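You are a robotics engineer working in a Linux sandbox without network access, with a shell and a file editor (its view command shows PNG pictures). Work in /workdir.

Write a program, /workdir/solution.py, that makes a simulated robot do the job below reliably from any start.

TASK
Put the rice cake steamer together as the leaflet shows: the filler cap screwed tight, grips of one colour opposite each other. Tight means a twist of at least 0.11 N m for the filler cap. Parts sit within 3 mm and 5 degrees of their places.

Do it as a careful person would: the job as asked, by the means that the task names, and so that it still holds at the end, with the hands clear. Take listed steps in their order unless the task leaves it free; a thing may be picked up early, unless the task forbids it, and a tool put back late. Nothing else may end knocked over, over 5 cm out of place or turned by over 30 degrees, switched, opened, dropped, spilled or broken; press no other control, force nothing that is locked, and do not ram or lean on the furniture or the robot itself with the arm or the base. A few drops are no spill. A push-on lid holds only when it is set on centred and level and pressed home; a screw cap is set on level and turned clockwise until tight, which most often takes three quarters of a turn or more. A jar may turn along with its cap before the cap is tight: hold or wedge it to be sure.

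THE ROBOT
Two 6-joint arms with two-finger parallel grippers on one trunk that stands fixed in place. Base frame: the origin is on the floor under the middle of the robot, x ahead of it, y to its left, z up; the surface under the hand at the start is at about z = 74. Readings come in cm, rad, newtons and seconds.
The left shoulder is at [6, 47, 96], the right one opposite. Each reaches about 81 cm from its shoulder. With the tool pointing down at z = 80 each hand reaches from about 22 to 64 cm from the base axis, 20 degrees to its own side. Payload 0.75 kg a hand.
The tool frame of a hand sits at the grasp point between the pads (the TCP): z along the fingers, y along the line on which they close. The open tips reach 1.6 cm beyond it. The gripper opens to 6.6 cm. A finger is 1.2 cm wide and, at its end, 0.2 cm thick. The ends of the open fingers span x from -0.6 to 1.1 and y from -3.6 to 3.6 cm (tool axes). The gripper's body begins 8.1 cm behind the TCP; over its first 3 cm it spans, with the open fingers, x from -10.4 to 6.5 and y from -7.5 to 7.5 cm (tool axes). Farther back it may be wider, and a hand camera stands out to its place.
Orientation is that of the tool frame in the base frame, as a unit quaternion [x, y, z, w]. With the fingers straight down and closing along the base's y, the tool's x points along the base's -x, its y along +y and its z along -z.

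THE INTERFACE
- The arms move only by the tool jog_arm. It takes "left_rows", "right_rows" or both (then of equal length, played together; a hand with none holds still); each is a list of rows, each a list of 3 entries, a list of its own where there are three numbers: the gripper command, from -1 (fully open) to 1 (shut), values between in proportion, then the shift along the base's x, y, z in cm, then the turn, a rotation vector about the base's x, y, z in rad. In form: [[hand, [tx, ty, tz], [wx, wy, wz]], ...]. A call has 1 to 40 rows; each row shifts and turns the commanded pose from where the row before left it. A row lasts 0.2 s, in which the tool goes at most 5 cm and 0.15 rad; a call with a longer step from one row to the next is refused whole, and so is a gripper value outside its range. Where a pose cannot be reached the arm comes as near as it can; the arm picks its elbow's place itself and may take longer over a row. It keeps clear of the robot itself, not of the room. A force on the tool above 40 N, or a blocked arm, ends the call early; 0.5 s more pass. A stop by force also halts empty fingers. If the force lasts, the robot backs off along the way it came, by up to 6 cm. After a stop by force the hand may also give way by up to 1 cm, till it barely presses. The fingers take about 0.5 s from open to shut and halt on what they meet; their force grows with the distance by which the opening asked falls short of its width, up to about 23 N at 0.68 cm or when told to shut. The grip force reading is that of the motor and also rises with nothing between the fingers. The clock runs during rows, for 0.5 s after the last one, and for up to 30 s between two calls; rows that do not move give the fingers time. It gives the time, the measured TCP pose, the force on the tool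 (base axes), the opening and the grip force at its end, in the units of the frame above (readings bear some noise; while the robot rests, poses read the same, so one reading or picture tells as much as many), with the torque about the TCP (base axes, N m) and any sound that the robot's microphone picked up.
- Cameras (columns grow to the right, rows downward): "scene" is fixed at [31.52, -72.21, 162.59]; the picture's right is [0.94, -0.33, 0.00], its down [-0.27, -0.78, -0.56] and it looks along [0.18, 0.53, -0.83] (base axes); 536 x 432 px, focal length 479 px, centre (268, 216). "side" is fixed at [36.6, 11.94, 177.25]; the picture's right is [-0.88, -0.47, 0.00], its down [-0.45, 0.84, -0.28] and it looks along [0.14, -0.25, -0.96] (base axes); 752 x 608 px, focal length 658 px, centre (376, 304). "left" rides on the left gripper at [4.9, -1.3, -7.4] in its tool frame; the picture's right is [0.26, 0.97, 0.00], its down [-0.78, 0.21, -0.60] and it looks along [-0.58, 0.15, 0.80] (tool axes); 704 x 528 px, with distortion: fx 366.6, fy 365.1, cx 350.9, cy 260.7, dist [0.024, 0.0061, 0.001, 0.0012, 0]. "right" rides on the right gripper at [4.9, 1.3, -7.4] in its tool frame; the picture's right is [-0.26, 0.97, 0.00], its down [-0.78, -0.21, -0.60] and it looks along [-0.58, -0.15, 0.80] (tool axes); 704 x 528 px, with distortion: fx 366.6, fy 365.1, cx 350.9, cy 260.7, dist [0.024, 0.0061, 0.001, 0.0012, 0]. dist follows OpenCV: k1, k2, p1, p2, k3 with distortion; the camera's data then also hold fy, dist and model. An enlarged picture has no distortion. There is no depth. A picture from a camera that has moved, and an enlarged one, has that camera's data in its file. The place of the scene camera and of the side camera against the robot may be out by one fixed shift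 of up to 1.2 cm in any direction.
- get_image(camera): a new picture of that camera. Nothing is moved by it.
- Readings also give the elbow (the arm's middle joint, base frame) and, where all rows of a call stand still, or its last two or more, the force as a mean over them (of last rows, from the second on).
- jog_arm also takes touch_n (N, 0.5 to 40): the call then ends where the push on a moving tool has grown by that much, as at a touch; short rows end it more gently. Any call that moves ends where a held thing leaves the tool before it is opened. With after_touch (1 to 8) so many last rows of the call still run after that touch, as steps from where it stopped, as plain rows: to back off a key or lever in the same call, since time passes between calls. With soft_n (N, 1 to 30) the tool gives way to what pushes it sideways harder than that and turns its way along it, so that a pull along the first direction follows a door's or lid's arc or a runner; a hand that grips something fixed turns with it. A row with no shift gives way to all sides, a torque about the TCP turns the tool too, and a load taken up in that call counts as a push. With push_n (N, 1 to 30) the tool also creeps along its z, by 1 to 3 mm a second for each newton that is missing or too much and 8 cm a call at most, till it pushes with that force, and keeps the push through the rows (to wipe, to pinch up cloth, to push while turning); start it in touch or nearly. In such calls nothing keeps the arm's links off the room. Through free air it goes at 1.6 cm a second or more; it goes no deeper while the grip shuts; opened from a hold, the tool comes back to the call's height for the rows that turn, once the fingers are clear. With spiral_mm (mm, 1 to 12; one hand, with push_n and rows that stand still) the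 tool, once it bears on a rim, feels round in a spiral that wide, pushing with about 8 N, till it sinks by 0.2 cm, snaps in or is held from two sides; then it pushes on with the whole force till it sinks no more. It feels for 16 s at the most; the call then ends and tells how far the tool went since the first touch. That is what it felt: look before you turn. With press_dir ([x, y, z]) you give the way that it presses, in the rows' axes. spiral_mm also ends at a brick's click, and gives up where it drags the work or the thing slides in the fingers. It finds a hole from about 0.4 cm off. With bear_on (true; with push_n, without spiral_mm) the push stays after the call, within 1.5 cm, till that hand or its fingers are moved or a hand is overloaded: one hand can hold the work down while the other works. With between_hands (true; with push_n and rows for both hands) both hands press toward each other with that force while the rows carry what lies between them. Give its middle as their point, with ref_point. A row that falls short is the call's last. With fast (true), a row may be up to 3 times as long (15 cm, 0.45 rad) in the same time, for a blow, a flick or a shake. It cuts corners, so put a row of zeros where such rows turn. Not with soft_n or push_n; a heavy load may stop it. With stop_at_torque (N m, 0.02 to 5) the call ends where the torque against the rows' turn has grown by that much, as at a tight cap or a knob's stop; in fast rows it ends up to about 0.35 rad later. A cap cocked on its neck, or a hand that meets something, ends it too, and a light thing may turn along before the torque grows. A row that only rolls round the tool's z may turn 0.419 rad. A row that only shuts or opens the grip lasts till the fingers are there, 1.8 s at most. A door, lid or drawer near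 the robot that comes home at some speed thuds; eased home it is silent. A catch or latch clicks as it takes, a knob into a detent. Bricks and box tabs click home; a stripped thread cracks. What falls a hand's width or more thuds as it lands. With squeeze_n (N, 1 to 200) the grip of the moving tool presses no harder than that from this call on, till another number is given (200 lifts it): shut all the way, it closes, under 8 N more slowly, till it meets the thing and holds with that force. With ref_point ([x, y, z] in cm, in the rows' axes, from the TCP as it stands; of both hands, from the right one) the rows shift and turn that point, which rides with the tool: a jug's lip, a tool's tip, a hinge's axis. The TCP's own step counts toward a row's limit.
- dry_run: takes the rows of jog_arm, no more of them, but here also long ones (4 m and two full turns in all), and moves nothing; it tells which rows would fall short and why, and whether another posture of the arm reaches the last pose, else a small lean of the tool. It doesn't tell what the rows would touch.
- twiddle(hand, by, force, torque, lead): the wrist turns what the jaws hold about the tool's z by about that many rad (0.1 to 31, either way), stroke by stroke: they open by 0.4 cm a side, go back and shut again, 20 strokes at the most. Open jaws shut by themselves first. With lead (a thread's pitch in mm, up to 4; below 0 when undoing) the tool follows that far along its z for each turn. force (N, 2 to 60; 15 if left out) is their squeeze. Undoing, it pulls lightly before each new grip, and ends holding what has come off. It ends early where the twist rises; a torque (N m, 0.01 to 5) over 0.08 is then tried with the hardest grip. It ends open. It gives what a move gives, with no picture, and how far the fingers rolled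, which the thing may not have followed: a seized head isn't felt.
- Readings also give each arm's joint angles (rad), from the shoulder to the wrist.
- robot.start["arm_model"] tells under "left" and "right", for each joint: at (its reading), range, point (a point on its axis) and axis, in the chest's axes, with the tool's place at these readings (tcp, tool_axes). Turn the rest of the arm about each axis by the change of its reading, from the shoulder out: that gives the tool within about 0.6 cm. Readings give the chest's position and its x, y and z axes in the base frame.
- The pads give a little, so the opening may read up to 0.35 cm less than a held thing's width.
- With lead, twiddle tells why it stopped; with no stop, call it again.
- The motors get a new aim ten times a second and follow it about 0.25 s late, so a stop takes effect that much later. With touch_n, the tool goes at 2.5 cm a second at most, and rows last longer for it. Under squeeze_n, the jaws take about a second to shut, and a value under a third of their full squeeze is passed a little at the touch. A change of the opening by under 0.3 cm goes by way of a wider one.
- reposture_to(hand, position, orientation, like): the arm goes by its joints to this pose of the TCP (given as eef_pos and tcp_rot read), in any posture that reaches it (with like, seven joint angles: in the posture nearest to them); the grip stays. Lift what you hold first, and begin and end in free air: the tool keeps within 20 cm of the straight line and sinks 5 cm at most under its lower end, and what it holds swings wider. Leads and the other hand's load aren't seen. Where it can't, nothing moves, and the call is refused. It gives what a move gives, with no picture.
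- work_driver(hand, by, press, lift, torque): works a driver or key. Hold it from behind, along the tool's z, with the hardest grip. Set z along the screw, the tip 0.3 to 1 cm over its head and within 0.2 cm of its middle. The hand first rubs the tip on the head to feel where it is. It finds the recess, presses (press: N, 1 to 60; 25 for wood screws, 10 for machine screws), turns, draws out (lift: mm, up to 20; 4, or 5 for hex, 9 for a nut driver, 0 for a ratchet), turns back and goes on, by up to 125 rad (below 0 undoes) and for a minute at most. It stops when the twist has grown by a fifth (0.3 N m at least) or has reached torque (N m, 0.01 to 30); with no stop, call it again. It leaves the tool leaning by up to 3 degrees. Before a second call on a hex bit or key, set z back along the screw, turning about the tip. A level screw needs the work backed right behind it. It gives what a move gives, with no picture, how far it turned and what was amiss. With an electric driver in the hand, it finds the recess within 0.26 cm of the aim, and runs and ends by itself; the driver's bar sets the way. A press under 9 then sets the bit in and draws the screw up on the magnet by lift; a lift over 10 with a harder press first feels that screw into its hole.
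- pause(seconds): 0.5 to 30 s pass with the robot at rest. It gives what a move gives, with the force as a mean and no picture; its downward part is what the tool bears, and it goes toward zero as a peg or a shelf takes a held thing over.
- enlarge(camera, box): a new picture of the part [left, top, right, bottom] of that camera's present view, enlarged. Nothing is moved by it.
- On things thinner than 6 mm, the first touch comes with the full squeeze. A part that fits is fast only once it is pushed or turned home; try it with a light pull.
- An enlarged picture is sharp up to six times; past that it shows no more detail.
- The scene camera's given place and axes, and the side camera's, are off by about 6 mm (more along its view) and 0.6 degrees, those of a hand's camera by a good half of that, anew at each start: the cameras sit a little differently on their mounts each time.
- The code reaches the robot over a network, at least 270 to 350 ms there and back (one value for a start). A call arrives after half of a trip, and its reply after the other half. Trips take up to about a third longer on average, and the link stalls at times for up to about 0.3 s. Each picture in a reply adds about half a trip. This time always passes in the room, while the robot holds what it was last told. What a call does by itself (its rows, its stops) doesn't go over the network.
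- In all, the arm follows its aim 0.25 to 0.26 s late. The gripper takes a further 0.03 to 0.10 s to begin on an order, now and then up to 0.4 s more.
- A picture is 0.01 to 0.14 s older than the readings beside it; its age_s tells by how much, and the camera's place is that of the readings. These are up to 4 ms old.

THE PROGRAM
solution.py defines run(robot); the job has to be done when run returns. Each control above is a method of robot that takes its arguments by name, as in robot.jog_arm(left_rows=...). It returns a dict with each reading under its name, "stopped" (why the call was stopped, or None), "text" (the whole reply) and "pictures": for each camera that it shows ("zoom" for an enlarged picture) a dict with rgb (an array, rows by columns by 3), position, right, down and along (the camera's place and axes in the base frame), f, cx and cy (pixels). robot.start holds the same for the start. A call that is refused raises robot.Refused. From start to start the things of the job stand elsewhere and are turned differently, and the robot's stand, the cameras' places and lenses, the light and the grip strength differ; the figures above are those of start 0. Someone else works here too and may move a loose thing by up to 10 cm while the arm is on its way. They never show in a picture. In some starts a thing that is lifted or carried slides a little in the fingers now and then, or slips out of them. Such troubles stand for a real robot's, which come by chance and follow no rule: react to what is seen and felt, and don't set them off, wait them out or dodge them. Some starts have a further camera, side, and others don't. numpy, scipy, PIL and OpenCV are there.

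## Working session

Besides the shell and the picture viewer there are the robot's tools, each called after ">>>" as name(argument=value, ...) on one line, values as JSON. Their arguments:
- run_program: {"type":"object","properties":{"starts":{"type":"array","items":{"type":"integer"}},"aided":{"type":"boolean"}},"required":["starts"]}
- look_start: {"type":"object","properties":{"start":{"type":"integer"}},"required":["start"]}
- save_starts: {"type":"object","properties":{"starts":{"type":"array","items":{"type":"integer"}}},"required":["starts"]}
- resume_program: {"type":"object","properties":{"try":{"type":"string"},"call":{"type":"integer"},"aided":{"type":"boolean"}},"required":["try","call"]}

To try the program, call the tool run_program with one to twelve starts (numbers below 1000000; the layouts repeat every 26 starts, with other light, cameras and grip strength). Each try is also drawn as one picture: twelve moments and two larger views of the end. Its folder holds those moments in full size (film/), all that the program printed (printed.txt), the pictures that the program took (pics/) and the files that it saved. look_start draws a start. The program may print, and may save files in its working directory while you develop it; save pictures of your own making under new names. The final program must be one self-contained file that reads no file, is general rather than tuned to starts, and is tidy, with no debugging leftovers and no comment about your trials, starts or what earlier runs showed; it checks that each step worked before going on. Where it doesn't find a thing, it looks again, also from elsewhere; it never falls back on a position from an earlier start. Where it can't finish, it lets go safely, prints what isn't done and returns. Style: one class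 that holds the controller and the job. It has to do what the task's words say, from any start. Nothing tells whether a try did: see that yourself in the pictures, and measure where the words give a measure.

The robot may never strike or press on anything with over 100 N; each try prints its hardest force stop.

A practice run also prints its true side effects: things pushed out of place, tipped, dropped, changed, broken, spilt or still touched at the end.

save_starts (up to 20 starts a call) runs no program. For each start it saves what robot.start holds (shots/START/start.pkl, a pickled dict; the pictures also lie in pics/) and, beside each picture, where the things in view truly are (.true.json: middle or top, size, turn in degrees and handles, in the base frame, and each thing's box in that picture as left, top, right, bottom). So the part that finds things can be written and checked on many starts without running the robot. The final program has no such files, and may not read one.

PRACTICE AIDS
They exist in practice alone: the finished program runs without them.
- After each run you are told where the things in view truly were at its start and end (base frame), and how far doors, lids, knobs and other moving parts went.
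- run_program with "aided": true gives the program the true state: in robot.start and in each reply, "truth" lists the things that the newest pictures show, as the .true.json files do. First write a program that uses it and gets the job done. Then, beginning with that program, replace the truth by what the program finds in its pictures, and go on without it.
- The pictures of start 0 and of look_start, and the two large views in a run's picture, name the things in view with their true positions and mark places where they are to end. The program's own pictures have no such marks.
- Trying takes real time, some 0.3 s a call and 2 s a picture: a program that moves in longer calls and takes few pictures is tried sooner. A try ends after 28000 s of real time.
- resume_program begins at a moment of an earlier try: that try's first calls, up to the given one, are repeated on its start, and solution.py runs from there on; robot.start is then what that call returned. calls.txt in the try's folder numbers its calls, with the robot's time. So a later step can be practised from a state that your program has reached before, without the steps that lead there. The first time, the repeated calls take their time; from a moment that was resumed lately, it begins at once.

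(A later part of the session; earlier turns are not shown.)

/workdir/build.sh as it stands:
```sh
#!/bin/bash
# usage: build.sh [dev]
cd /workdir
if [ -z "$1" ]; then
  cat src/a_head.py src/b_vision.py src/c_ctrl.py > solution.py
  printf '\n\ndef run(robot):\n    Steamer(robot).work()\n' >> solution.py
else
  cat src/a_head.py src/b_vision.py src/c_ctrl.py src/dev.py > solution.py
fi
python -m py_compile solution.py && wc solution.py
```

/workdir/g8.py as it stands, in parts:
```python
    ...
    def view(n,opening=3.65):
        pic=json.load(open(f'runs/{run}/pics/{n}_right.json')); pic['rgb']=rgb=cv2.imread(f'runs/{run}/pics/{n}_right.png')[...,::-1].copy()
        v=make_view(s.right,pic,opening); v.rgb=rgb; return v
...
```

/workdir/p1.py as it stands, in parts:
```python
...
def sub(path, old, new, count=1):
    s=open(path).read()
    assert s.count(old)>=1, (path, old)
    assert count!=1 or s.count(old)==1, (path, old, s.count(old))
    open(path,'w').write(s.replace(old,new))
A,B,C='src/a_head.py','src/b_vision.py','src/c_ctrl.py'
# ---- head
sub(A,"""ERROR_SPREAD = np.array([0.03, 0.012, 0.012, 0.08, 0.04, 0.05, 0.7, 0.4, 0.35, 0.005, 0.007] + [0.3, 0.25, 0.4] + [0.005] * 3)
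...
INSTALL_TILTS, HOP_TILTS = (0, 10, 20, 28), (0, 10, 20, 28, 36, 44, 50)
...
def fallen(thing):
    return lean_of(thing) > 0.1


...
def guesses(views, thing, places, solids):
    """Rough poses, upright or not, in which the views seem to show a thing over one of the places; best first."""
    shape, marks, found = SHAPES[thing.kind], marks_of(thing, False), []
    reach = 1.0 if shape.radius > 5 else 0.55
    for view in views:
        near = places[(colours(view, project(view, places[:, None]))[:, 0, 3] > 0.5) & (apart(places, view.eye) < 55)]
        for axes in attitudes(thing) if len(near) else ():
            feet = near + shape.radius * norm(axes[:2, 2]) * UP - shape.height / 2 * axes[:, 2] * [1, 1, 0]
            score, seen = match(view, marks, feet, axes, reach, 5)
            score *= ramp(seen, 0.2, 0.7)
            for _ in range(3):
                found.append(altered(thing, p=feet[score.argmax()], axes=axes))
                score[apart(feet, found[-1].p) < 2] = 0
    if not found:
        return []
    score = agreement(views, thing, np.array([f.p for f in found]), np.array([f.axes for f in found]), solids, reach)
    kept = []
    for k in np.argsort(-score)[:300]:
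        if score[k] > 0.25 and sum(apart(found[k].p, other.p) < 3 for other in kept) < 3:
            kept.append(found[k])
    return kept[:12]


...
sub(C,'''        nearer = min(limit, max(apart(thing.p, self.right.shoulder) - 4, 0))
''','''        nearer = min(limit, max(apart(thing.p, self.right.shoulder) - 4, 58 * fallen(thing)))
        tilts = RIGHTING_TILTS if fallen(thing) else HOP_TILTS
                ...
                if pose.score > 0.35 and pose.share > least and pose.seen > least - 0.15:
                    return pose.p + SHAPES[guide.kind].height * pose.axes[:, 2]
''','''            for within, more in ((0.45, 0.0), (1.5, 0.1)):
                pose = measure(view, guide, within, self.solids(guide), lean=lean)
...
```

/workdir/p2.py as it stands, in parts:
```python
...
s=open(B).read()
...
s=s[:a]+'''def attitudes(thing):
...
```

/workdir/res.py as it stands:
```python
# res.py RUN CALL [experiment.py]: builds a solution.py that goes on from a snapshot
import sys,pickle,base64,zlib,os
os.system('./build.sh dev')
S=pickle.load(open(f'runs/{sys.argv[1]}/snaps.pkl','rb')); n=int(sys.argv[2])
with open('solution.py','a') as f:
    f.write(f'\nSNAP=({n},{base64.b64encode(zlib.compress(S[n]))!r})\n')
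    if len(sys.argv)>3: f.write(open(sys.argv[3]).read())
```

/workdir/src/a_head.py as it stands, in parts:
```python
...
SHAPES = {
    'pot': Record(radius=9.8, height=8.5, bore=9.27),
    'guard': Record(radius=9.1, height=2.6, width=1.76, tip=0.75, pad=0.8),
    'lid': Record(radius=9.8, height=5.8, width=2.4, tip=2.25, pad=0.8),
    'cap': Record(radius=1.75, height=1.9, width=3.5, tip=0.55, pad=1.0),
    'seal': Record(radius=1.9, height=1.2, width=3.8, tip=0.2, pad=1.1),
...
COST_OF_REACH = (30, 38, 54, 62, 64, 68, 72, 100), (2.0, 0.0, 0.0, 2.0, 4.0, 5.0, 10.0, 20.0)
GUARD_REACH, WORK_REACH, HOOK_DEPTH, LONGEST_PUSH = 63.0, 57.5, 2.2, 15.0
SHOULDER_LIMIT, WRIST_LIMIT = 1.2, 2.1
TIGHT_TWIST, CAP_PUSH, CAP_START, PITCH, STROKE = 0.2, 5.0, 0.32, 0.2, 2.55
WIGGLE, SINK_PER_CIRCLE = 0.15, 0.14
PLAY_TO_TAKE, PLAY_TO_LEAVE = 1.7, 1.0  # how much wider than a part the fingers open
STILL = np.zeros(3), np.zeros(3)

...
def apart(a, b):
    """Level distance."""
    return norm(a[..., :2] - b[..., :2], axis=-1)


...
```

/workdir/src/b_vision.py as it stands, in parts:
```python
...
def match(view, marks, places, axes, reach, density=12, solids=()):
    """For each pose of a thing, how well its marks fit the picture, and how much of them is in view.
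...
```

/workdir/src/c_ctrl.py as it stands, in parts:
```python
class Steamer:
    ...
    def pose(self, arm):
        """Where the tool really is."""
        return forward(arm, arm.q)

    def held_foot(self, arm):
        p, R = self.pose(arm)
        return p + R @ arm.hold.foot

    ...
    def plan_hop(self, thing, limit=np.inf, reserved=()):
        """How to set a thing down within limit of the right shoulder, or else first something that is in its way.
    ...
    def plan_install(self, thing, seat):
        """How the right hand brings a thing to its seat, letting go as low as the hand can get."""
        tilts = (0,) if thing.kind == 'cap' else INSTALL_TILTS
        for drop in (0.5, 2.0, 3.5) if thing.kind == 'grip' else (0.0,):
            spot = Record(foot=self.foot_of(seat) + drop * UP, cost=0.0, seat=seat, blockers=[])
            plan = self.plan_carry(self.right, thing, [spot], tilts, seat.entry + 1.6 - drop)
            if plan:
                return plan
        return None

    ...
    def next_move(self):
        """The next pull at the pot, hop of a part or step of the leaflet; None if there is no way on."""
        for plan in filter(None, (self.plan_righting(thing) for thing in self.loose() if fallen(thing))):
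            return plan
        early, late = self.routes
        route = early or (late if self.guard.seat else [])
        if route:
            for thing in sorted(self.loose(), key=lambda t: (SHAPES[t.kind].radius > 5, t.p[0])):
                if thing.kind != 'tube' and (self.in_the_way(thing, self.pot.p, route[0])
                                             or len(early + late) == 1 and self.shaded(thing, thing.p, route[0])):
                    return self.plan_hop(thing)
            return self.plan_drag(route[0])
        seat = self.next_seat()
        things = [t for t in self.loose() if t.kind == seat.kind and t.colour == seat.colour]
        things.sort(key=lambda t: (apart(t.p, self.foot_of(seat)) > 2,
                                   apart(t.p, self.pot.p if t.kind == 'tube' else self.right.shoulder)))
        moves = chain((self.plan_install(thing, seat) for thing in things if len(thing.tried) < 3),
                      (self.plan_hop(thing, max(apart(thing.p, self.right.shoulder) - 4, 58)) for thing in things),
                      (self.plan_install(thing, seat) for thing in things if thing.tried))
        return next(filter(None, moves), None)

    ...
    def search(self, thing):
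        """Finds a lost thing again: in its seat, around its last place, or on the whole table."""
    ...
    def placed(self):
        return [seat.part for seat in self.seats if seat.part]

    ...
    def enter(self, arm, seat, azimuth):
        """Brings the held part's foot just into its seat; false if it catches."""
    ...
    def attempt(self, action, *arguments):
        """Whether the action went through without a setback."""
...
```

View /workdir/tmp/m1.png

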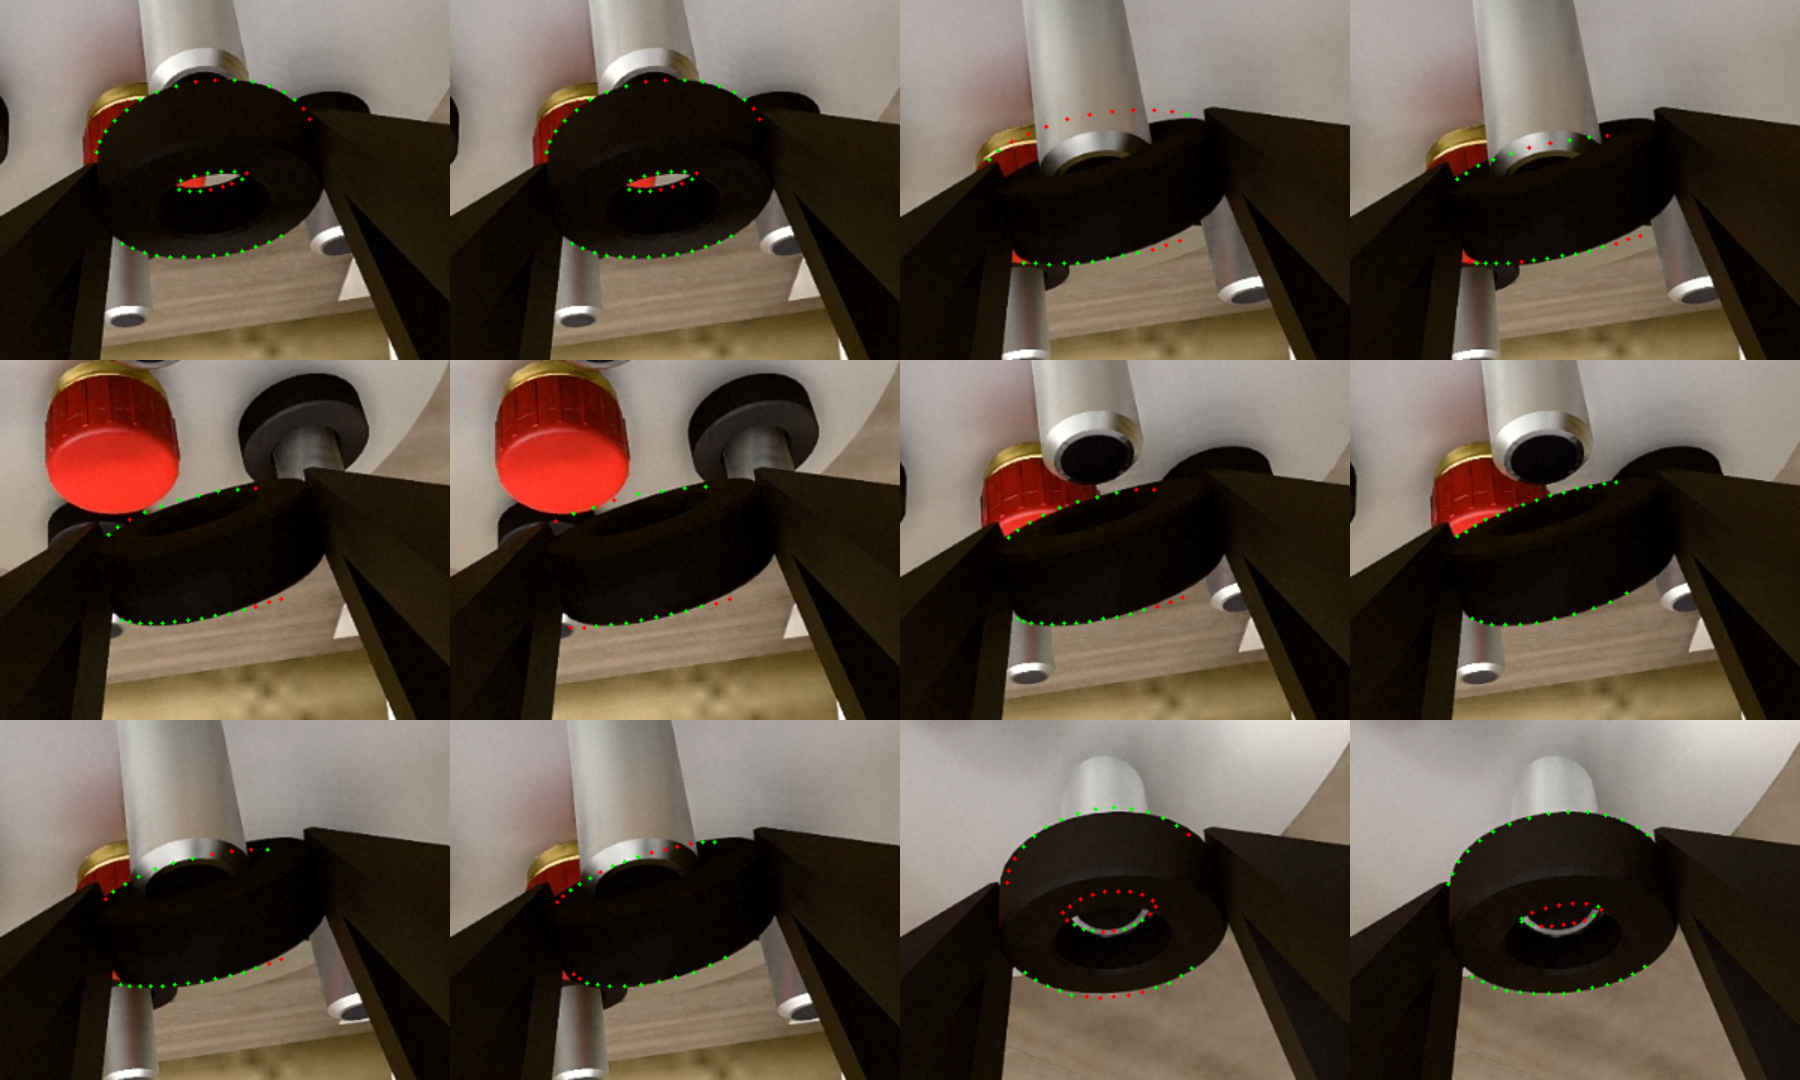

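```bash
cd /workdir && python - <<'E'
import re,glob,numpy as np
A=[];B=[]
for pat in ('018','020','021','023','025'):
  for f in sorted(glob.glob(f'runs/{pat}_*/log.txt')):
    L=open(f).read().split('\n'); tilt=None
    for k,l in enumerate(L):
        m=re.search(r'INSTALL .* tilt (\S+)',l)
        if m: tilt=int(m[1])
        m=re.match(r'\d+\s+#(\d+) held enter seal .* lean (\S+)/(\S+) sh (\S+) n (\d+)',l)
        if m: (B if 'wiggle' in L[k-1] else A).append((float(m[4]),int(m[5]),tilt,float(m[2]),float(m[3]),f.split('/')[1]+'#'+m[1]))
for X in (A,B):
    print(len(X),np.percentile([x[0] for x in X],[0,2,5,10,50]),np.percentile([x[1] for x in X],[0,2,5,10,50]))
    for x in sorted(X)[:8]: print('   ',x)
print(sorted(B,key=lambda x:-x[3])[:6])
E
grep -n -B3 -A32 "INSTALL right seal.*tilt 28" runs/025_start620/log.txt | cut -c1-200 | head -70
```

```text
147 [0.45   0.7292 0.76   0.82   0.94  ] [20.   30.92 35.3  39.6  47.  ]
    (0.45, 20, 28, 1.9, 0.0, '025_start620#123')
    (0.49, 22, 28, 4.1, 4.0, '025_start620#126')
    (0.72, 31, 28, 1.0, 1.0, '025_start624#115')
    (0.73, 30, 28, 5.6, 6.0, '025_start620#121')
    (0.73, 37, 0, 0.4, 2.0, '018_start103#101')
    (0.75, 38, 0, 0.7, 1.0, '025_start624#91')
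    (0.75, 40, 0, 0.0, 2.0, '025_start616#115')
    (0.76, 37, 0, 0.3, 2.0, '020_start207#102')
145 [0.48   0.5276 0.57   0.594  0.74  ] [22.   25.88 28.2  30.   37.  ]
    (0.48, 22, 28, 3.9, 3.0, '025_start620#124')
    (0.5, 25, 0, 3.2, 1.0, '018_start101#94')
    (0.51, 24, 10, 1.5, 1.0, '025_start624#108')
    (0.53, 27, 0, 1.3, 2.0, '025_start622#105')
    (0.54, 27, 0, 2.6, 2.0, '025_start621#113')
    (0.56, 28, 0, 1.0, 2.0, '020_start202#116')
    (0.56, 28, 0, 2.0, 3.0, '018_start107#116')
    (0.57, 26, 20, 0.4, 1.0, '020_start211#115')
[(0.69, 34, 0, 6.8, 2.0, '025_start617#100'), (0.73, 36, 0, 5.6, 3.0, '018_start101#102'), (0.48, 22, 28, 3.9, 3.0, '025_start620#124'), (0.5, 25, 0, 3.2, 1.0, '018_start101#94'), (0.66, 33, 0, 3.1, 2.0, '023_start525#98'), (0.58, 29, 0, 3.0, 2.0, '018_start108#120')]
197-961   #116 see inspect lid (56.80 -61.74 81.50) chg (-0.01 -0.29 0.00) err (-0.00 -0.04 0.00) lean 0.0/0.0 sh 0.78 n 104 sc 0.94 seen 0.71
198-961   #116 seated inspect seal (52.81 -65.91 82.84) chg (-0.01 0.05 0.01) err (-0.09 -0.01 -0.06) lean 0.0/0.0 sh 1.00 n 34 
199-961 -- call 460
200:961 INSTALL right seal (38.58 11.82 74.00) > (52.58 -57.76 82.83) tilt 28 swing 0 -36 effort 8.5
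201-970   #117 see confirm seal (38.60 11.97 74.00) chg (0.02 0.15 0.00) err (-0.00 0.27 0.00) lean 0.0/0.0 sh 0.66 n 43 sc 0.80 seen 1.00
202-973   #118 see confirm seal (38.62 11.97 74.00) chg (0.03 -0.00 0.00) err (0.02 0.27 0.00) lean 0.0/0.0 sh 0.56 n 34 sc 0.85 seen 1.00
203-979   steer True from (0.02 -0.04 0.82) to (-0.06 -0.09 -0.08) 4s rot 0.6 F [-6.6, -13.8, 4.0] 
204-982   #119 held pick seal (38.41 11.92 76.80) chg (-0.07 -0.12 0.31) err (-0.09 0.20 0.20) lean 1.4/1.0 sh 0.76 n 31 
205-982   open 3.58
206-994   #120 held sight_guide seal (53.34 -58.74 89.73) chg (-0.12 0.22 0.03) err (-0.28 0.38 0.53) lean 2.0/4.0 sh 0.49 n 22 
207-994   #120 see sight_guide nozzle (52.55 -57.75 82.83) chg (-0.03 0.01 0.00) err (-0.08 -0.08 0.00) lean 0.0/0.0 sh 0.96 n 22 sc 1.00 seen 1.00
208-998   #121 held enter seal (52.35 -57.60 88.54) chg (0.03 0.06 -0.20) err (-0.22 0.36 0.34) lean 5.6/6.0 sh 0.73 n 30 
209-998   ENTER seal False
210-1002   #122 held sight_guide seal (53.35 -59.05 89.90) chg (-0.05 -0.05 0.00) err (-0.25 0.35 0.40) lean 0.5/0.0 sh 0.79 n 33 
211-1002   #122 see sight_guide nozzle (52.57 -57.75 82.83) chg (-0.01 0.01 0.00) err (-0.06 -0.08 0.00) lean 0.0/0.0 sh 1.00 n 23 sc 1.00 seen 1.00
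212-1006   #123 held enter seal (52.53 -57.62 88.69) chg (-0.04 0.14 0.01) err (-0.38 0.50 0.39) lean 1.9/0.0 sh 0.45 n 20 
213-1014   steer True from (-0.04 0.13 1.04) to (-0.00 -0.00 -0.04) 8s rot 0.3 F [-0.1, -0.8, 4.4] true (52.90 -58.20 87.30) tilt 1.0
214-1027   wiggle from (-0.00 -0.00 1.31) to (0.49 -0.23 1.17) F [-3.0, 1.2, 17.7] true (53.30 -58.40 87.20) 3
215-1027   #124 held enter seal (53.17 -58.18 87.41) chg (0.15 -0.16 -0.12) err (-0.16 0.25 0.21) lean 3.9/3.0 sh 0.48 n 22 
216-1027   ENTER seal False
217-1031   #125 held sight_guide seal (53.62 -58.96 89.86) chg (0.03 -0.12 0.02) err (-0.17 0.22 0.26) lean 2.2/7.0 sh 0.67 n 28 
218-1031   #125 see sight_guide nozzle (52.65 -57.70 82.83) chg (0.07 0.06 0.00) err (-0.08 -0.03 0.00) lean 0.0/0.0 sh 1.00 n 23 sc 1.00 seen 1.00
219-1034   #126 held enter seal (52.60 -57.57 88.54) chg (-0.02 0.11 -0.09) err (-0.23 0.37 0.14) lean 4.1/4.0 sh 0.49 n 22 
220-1034   ENTER seal False
221-1037 SETBACK RuntimeError('the seal does not go in') []
222-1047   #127 held put_down seal (41.69 -5.88 76.21) chg (0.12 0.00 -0.27) err (-0.17 0.17 0.20) lean 6.5/9.0 sh 0.83 n 34 
223-1053   steer True from (0.11 -0.00 1.00) to (-0.07 -0.01 0.24) 4s rot 0.3 F [-6.0, -5.6, 10.0] true (41.60 -6.00 74.10) tilt 3.0
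224-1059   #128 see put_down seal (41.67 -5.65 74.00) chg (0.09 0.21 0.00) err (-0.03 0.25 0.00) lean 0.0/0.0 sh 0.54 n 33 sc 0.86 seen 1.00
225-1062 -- call 512
226-1062 INSTALL right seal (41.67 -5.65 74.00) > (52.58 -57.76 82.83) tilt 0 swing 0 -12 effort 6.8
227-1065   #129 see confirm seal (41.63 -5.70 74.00) chg (-0.03 -0.05 0.00) err (-0.07 0.20 0.00) lean 0.0/0.0 sh 0.81 n 55 sc 0.66 seen 1.00
228-1068   #130 see confirm seal (41.63 -5.69 74.00) chg (-0.01 0.01 0.00) err (-0.07 0.21 0.00) lean 0.0/0.0 sh 0.82 n 54 sc 0.77 seen 1.00
229-1073   steer True from (-0.09 -0.14 0.80) to (0.10 0.11 -0.01) 3s rot 1.2 F [2.9, 1.8, 1.4] 
230-1076   #131 held pick seal (41.57 -5.36 76.62) chg (-0.12 -0.11 0.18) err (-0.12 0.24 0.22) lean 0.9/1.0 sh 1.00 n 51 
231-1076   open 3.58
232-1085   #132 held sight_guide seal (55.05 -55.81 89.79) chg (-0.01 0.00 0.01) err (-0.15 0.09 0.19) lean 0.2/1.0 sh 0.94 n 48 
```

```bash
cd /workdir && rm -rf src_old11 && cp -r src src_old11 && python - <<'E'
exec(open('p1.py').read().split('# ---- head')[0])
sub(A,"WIGGLE, SINK_PER_CIRCLE = 0.15, 0.14\n","WIGGLE, SINK_PER_CIRCLE = 0.15, 0.14\nSEEMS_HIGHER = 0.17  # how far up its line of sight a held seal or tube is seen\n")
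sub(C,"""        tilts = (0,) if thing.kind == 'cap' else INSTALL_TILTS
""","""        tilts = (0,) if thing.kind == 'cap' else INSTALL_TILTS
        if thing.kind == 'seal' and apart(thing.p, self.right.shoulder) > EASY_REACH:
            tilts = tilts[:2]  # a hand that leans more sees a seal almost edge on: it had better come nearer first
""")
sub(C,"""                    return pose.p + SHAPES[guide.kind].height * pose.axes[:, 2]
""","""                    sight = (self.held_foot(arm) - view.eye) * (guide.kind == 'nozzle')
                    allowance = SEEMS_HIGHER * sight * [1, 1, 0] / (view.eye - self.held_foot(arm))[2]
                    return pose.p + SHAPES[guide.kind].height * pose.axes[:, 2] - allowance
""")
sub(C,"""        for _ in range(3):
            if self.enter(arm, seat, azimuth):""","""        for _ in range(1 if thing.kind == 'seal' else 3):  # a seal that catches tips over in the fingers
            if self.enter(arm, seat, azimuth):""")
sub(A,"GUARD_REACH, WORK_REACH, HOOK_DEPTH, LONGEST_PUSH = 63.0, 57.5, 2.2, 15.0","GUARD_REACH, WORK_REACH, EASY_REACH, HOOK_DEPTH, LONGEST_PUSH = 63.0, 57.5, 58.0, 2.2, 15.0")
sub(C,"max(apart(thing.p, self.right.shoulder) - 4, 58 * fallen(thing)))","max(apart(thing.p, self.right.shoulder) - 4, EASY_REACH * fallen(thing)))")
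sub(C,"""                      (self.plan_hop(thing, max(apart(thing.p, self.right.shoulder) - 4, 58)) for thing in things),
""","""                      (self.plan_hop(thing, max(apart(thing.p, self.right.shoulder) - 4, EASY_REACH))
                       for thing in things),
""")
sub(C,"""                    sight = (self.held_foot(arm) - view.eye) * (guide.kind == 'nozzle')
                    allowance = SEEMS_HIGHER * sight * [1, 1, 0] / (view.eye - self.held_foot(arm))[2]
                    return pose.p + SHAPES[guide.kind].height * pose.axes[:, 2] - allowance
""","""                    sight = self.held_foot(arm) - view.eye
                    allowance = SEEMS_HIGHER * (guide.kind == 'nozzle') * sight * [1, 1, 0] / sight[2]
                    return pose.p + SHAPES[guide.kind].height * pose.axes[:, 2] + allowance
""")
E
./build.sh dev; cat mock.py | head -60; ls -t *.py | head -30 | tr '\n' ' '; cat plan1.py | head -50
```

```text
  1921  12585 102611 solution.py
exec(open('lay.py').read().split("if __name__")[0]); exec(open('src/c_ctrl.py').read())
class Robot:
    class Refused(Exception): pass
    def __init__(s,i): s.start=pickle.load(open(f'shots/{i}/start.pkl','rb'))
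class Mock(Steamer):
    def __init__(s,i,verbose=False):
        super().__init__(Robot(i)); s.i=i; s.rows=0; s.pics=0; s.calls=0; s.events=[]; s.op={'left':6.6,'right':6.6}; s.verbose=verbose; s.worst=[]
    def opening(s,arm): return s.op[arm.name]
    def jog(s,arm,steps,**o):
        s.rows+=len(steps); s.calls+=1; arm.parked=False
        s.op[arm.name]=(1-arm.grip)*3.3
        if arm.grip==1 and s.want: s.op[arm.name]=SHAPES[s.want.kind].width-.1
    want=None
    def follow(s,arm,path,touching=False):
        s.jog(arm,path); S=s.solids(); O=hand_outline(s.opening(arm)); other=s.left if arm is s.right else s.right
        po,Ro=s.pose(other); Po=np.vstack([hand_outline(6.6)@Ro.T+po,np.linspace(po-other.hand*Ro[:,2],elbow_of(other,other.q),8)])
        caller=sys._getframe(1).f_code.co_name; m=9; mo=99; k=None; lim=None
        for p,R in path:
            q=inverse(arm,p,R); r=s.room(arm,p,R,S,O)
            if r.min()<m: m=r.min(); k=S[r.argmin()]
            P=np.vstack([O@R.T+p,np.linspace(p-arm.hand*R[:,2],elbow_of(arm,q),8)])
            mo=min(mo,cKDTree(Po).query(P)[0].min())
            M=s.state['arm_model'][arm.name]; side=np.sign(M['axis'][0][2]); rg=np.sort(np.array(M['range'])[JOINTS]*np.array([side,1,1,side,1,side])[:,None],axis=1)
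            bad=(q<rg[:,0]+.01)|(q>rg[:,1]-.01)
            if bad.any() or norm(forward(arm,q)[0]-p)>.05: lim=(np.flatnonzero(bad),q)
        arm.q=q
        if (caller=='travel' and m<.6 and k[3]<99) or m<-.3 and caller!='glide' and k[3]<99 or mo<6 or lim: s.events.append(f'[{s.stage} {caller} room {m:.1f} {k} other {mo:.0f} lim {lim}]')
    stage='survey'
    def steer(s,arm,offset,goal,step=.3,within=np.inf):
        p,R=s.pose(arm); n=int(abs((goal-p-R@offset)[2])/step)+1; s.calls+=n; s.rows+=2*n
        arm.q=inverse(arm,goal-R@offset,R); return True
    def borne(s,arm): return 0
    def wiggle(s,arm,goal): s.steer(arm,arm.hold.foot,goal)
    def look(s,arm):
        s.pics+=1; pic=dict(s.state['pictures'][arm.name]); p,R=s.pose(arm); ax=R@arm.mount[1]
        pic.update(position=p+R@arm.mount[0],right=ax[:,0],down=ax[:,1],along=ax[:,2])
        arm.view=make_view(arm,pic,s.opening(arm)); return arm.view
    def locate(s,view,thing,within):
        seen=match(view,marks_of(thing,False),thing.p[None],thing.axes,.3,10,s.solids(thing))[1][0]
        if seen<.33: s.events.append(f'[{s.stage} {sys._getframe(1).f_code.co_name} seen {thing.kind} {seen:.2f}]')
        return True
    def check_hold(s,arm):
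        g=globals(); old=g['measure_held']; g['measure_held']=lambda v,t,h:Record(p=v.p+v.R@h.foot,axes=v.R@h.axes,share=1,count=99)
        try: return super().check_hold(arm)
        finally: g['measure_held']=old
    def turn_cap(s,arm):
        s.strokes=getattr(s,'strokes',0)+1; arm.q[5]=STROKE; return s.strokes>3
    def inspect(s,arm,thing,seat):
        g=globals(); old=g['measure_seated']
        def m(v,t,e,solids):
            seen=match(v,marks_of(t),t.p[None],t.axes,.3,10,solids)[1][0]
            if seen<.45: s.events.append(f'[{s.stage} seated seen {seen:.2f}]')
            return Record(p=t.p,axes=t.axes,score=1,share=1,seen=1,sits=True)
        g['measure_seated']=m
        try: return super().inspect(arm,thing,seat)
        finally: g['measure_seated']=old
    def sight_guide(s,arm,seat,az):
        g=globals(); old=g['measure']
        def m(v,t,w,solids=(),**k):
            seen=match(v,marks_of(t),t.p[None],t.axes,.3,10,solids)[1][0]
solution.py g8.py g7.py final_v2.py g6.py e7.py p6.py p5.py g5.py e6.py p4.py g2b.py p3.py g4.py g2.py g3.py g1.py final_v1.py k1.py r1.py e5.py s1.py t7.py t8.py p2.py rec.py p1.py t6.py t5.py st.py from vis0 import *
ims=[]; S=3.2
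for i in range(13):
    v=View(loadpic(f'shots/{i}/pics/000_side.png'))
    Y,X=np.meshgrid(90-np.arange(int(190*S))/S,110-np.arange(int(90*S))/S)
    uv=v.project(np.stack([X,Y,X*0+74],-1)).astype(np.float32); im=cv2.remap(v.rgb,uv[...,0],uv[...,1],cv2.INTER_LINEAR)
    px=lambda x,y:(int((90-y)*S),int((110-x)*S))
    for x in(30,40,70,80): cv2.line(im,px(x,90),px(x,-100),(0,255,255),1)
    for sy in(47,-47): cv2.circle(im,px(6,sy),int(74*S),(255,0,255),1); cv2.circle(im,px(6,sy),3,(255,0,255),-1)
    for y in(-47,0,47): cv2.line(im,px(20,y),px(30,y),(0,255,255),1)
    cv2.putText(im,str(i),(5,20),0,.7,(255,255,0),2); ims.append(im)
ims+=[ims[0]*0]*2
Image.fromarray(np.vstack([np.hstack(ims[k:k+3]) for k in range(0,15,3)])).save('tmp/lay.png')
```

```bash
cd /workdir && sed -n 60,120p mock.py
```

```text
            seen=match(v,marks_of(t),t.p[None],t.axes,.3,10,solids)[1][0]
            if seen<.7: s.events.append(f'[{s.stage} guide seen {seen:.2f}]')
            return Record(p=t.p,axes=t.axes,score=1,share=1,seen=1)
        g['measure']=m
        try: return super().sight_guide(arm,seat,az)
        finally: g['measure']=old
    def survey(s):
        g=globals(); g['white_balance']=lambda v:np.ones(3)
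        s.things=[make_thing(t.kind,t.colour,t.p) for t in layout(s.i)]
        for t,u in zip(s.things,layout(s.i)): t.axes=u.axes
        s.pot,s.guard,s.lid=(next(t for t in s.things if t.kind==k) for k in('pot','guard','lid'))
        low=np.min([t.p[:2]-SHAPES[t.kind].radius for t in s.things],0); high=np.max([t.p[:2]+SHAPES[t.kind].radius for t in s.things],0)
        ry=np.mean([t.p[1] for t in s.things if t.kind=='tube']); e=iter([1,max(ry+96-high[1],50-high[1],4),25]); g['table_edge']=lambda *a:next(e)
        s.map_table([]); s.sweep()
        for arm,disc in((s.right,s.guard),(s.left,s.lid)):
            list(s.overlook(arm,disc.p,CLOSE_UPS)); list(s.overlook(arm,s.pot.p,CLOSE_UPS[:1]))
    def pick(s,plan):
        assert s.hops<22
        s.want=plan.thing; s.stage=('in ' if plan.seat else 'hop ')+plan.thing.kind; super().pick(plan)
    def let_go(s,arm): s.want=None; super().let_go(arm)
    def grasp(s,plan): s.want=plan.thing; super().grasp(plan)
    def screw(s,arm): s.rows+=60
    def put_down(s,plan):
        t=plan.arm.hold.thing; p=t.p.copy(); super().put_down(plan); s.hops+=1
        s.events.append('%s:%s(%d,%d)>(%d,%d)t%d'%(plan.arm.name[0],t.kind,*p[:2],*t.p[:2],round(np.degrees(plan.tilt))))
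    hops=0
    def drag(s,pl):
        s.stage='drag'; s.events.append('%s:POT(%d,%d)>(%d,%d)c%.0f'%(pl.arm.name[0],*s.pot.p[:2],*pl.foot[:2],pl.cost)); super().drag(pl)
    def install(s,plan):
        thing=plan.thing
        if plan.cost>6 or plan.tilt>.4: s.events.append(f'IN:{thing.kind}/c{plan.cost:.0f}t{np.degrees(plan.tilt):.0f}')
        super().install(plan)
    def rehearse(s,routes,bound):
        t=time.time(); e=super().rehearse(routes,bound); s.tried.append(round(e))
        if s.verbose: print([np.array(r)[:,:2].round().tolist() if r else [] for r in routes],round(e,1),round(time.time()-t,1))
        return e
    tried=[]
if __name__=='__main__':
    for i in map(int,sys.argv[1:]):
        t=time.time(); m=Mock(i,len(sys.argv)==2); m.tried=[]
        if len(layout(i))!=16: print(i,'layout has',len(layout(i)))
        try: m.work()
        except AssertionError: pass
        print(f'== {i} cpu {time.time()-t:.0f} rows {m.rows} calls {m.calls} pics {m.pics} hops {m.hops} best {min(m.tried,default=0)} of {len(m.tried)} left {sum(not x.part for x in m.seats)}',' '.join(m.events),flush=True)
```

```bash
cd /workdir && export OMP_NUM_THREADS=1 OPENBLAS_NUM_THREADS=1; (python mock.py $(seq 0 12) > tmp/mockA.txt 2>&1 &) ; (python mock.py $(seq 13 25) > tmp/mockB.txt 2>&1 &); cat > e8.py <<'E'
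def EXPERIMENT(s):
    g=globals(); keep=g['SEEMS_HIGHER'],g['EASY_REACH']
    n=len(s.placed()); g['SEEMS_HIGHER'],g['EASY_REACH']=-0.22,99.0
    for k in range(7):
        if not s.attempt(s.advance):
            g['SEEMS_HIGHER'],g['EASY_REACH']=keep
            for arm in s.arms: s.attempt(s.free_hand,arm)
        if len(s.placed())>n: break
E
python res.py 025_start620 460 e8.py
```

```text
  1921  12585 102611 solution.py
```

>>> resume_program(try="025_start620", call=460, aided=true)

```text
start 620: the program ran to its end; ended at 1105 s after 70 calls; force stops 0; side effects: none; picture: runs/034_start620/film.png
truly, at the start (base frame, cm): steamer pot middle [64.3, -15.5, 78.2], turned -90.0 degrees; splash guard middle [66.8, -37.6, 75.3], turned -175.0 degrees; steamer lid middle [66.3, 7.9, 76.9], turned 75.0 degrees; rubber seal middle [38.6, 11.7, 74.6], turned -101.0 degrees; bamboo tube middle [45.6, -36.3, 81.2], turned -100.0 degrees; woven grip middle [49.1, 10.8, 76.7], turned -134.0 degrees; rubber seal middle [40.1, -19.3, 74.6], turned 103.0 degrees; bamboo tube middle [44.5, -42.2, 81.2], turned -100.0 degrees; woven grip middle [42.7, 27.7, 76.7], turned 103.0 degrees; rubber seal middle [45.7, -9.5, 74.6], turned -74.0 degrees; bamboo tube middle [43.5, -48.1, 81.2], turned -100.0 degrees; woven grip middle [46.8, 20.6, 76.7], turned 170.0 degrees; rubber seal middle [38.7, 0.4, 74.6], turned 155.0 degrees; bamboo tube middle [42.5, -54.0, 81.2], turned -100.0 degrees; woven grip middle [46.8, 3.0, 76.7], turned -89.0 degrees; filler cap middle [50.3, -21.1, 74.9], turned 88.0 degrees
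truly, at the end (base frame, cm): steamer pot middle [56.8, -61.6, 78.2], turned -91.0 degrees; splash guard middle [56.9, -61.6, 79.9], turned 173.0 degrees; steamer lid middle [57.0, -61.7, 84.4], turned 0.0 degrees; rubber seal middle [52.9, -57.6, 83.5], turned 170.0 degrees; bamboo tube middle [45.6, -36.3, 81.2], turned -100.0 degrees; woven grip middle [49.1, 10.8, 76.7], turned -134.0 degrees; rubber seal middle [61.1, -57.6, 83.5], turned 87.0 degrees; bamboo tube middle [44.5, -42.2, 81.2], turned -100.0 degrees; woven grip middle [42.7, 27.7, 76.7], turned 103.0 degrees; rubber seal middle [61.2, -65.8, 83.5], turned -123.0 degrees; bamboo tube middle [43.5, -48.1, 81.2], turned -100.0 degrees; woven grip middle [46.8, 20.6, 76.7], turned 170.0 degrees; rubber seal middle [52.9, -65.8, 83.5], turned 128.0 degrees; bamboo tube middle [42.5, -54.0, 81.2], turned -100.0 degrees; woven grip middle [55.6, -28.0, 76.7], turned -117.0 degrees; filler cap middle [57.0, -61.7, 84.5], turned 172.0 degrees
Setback: the seal does not go in
```

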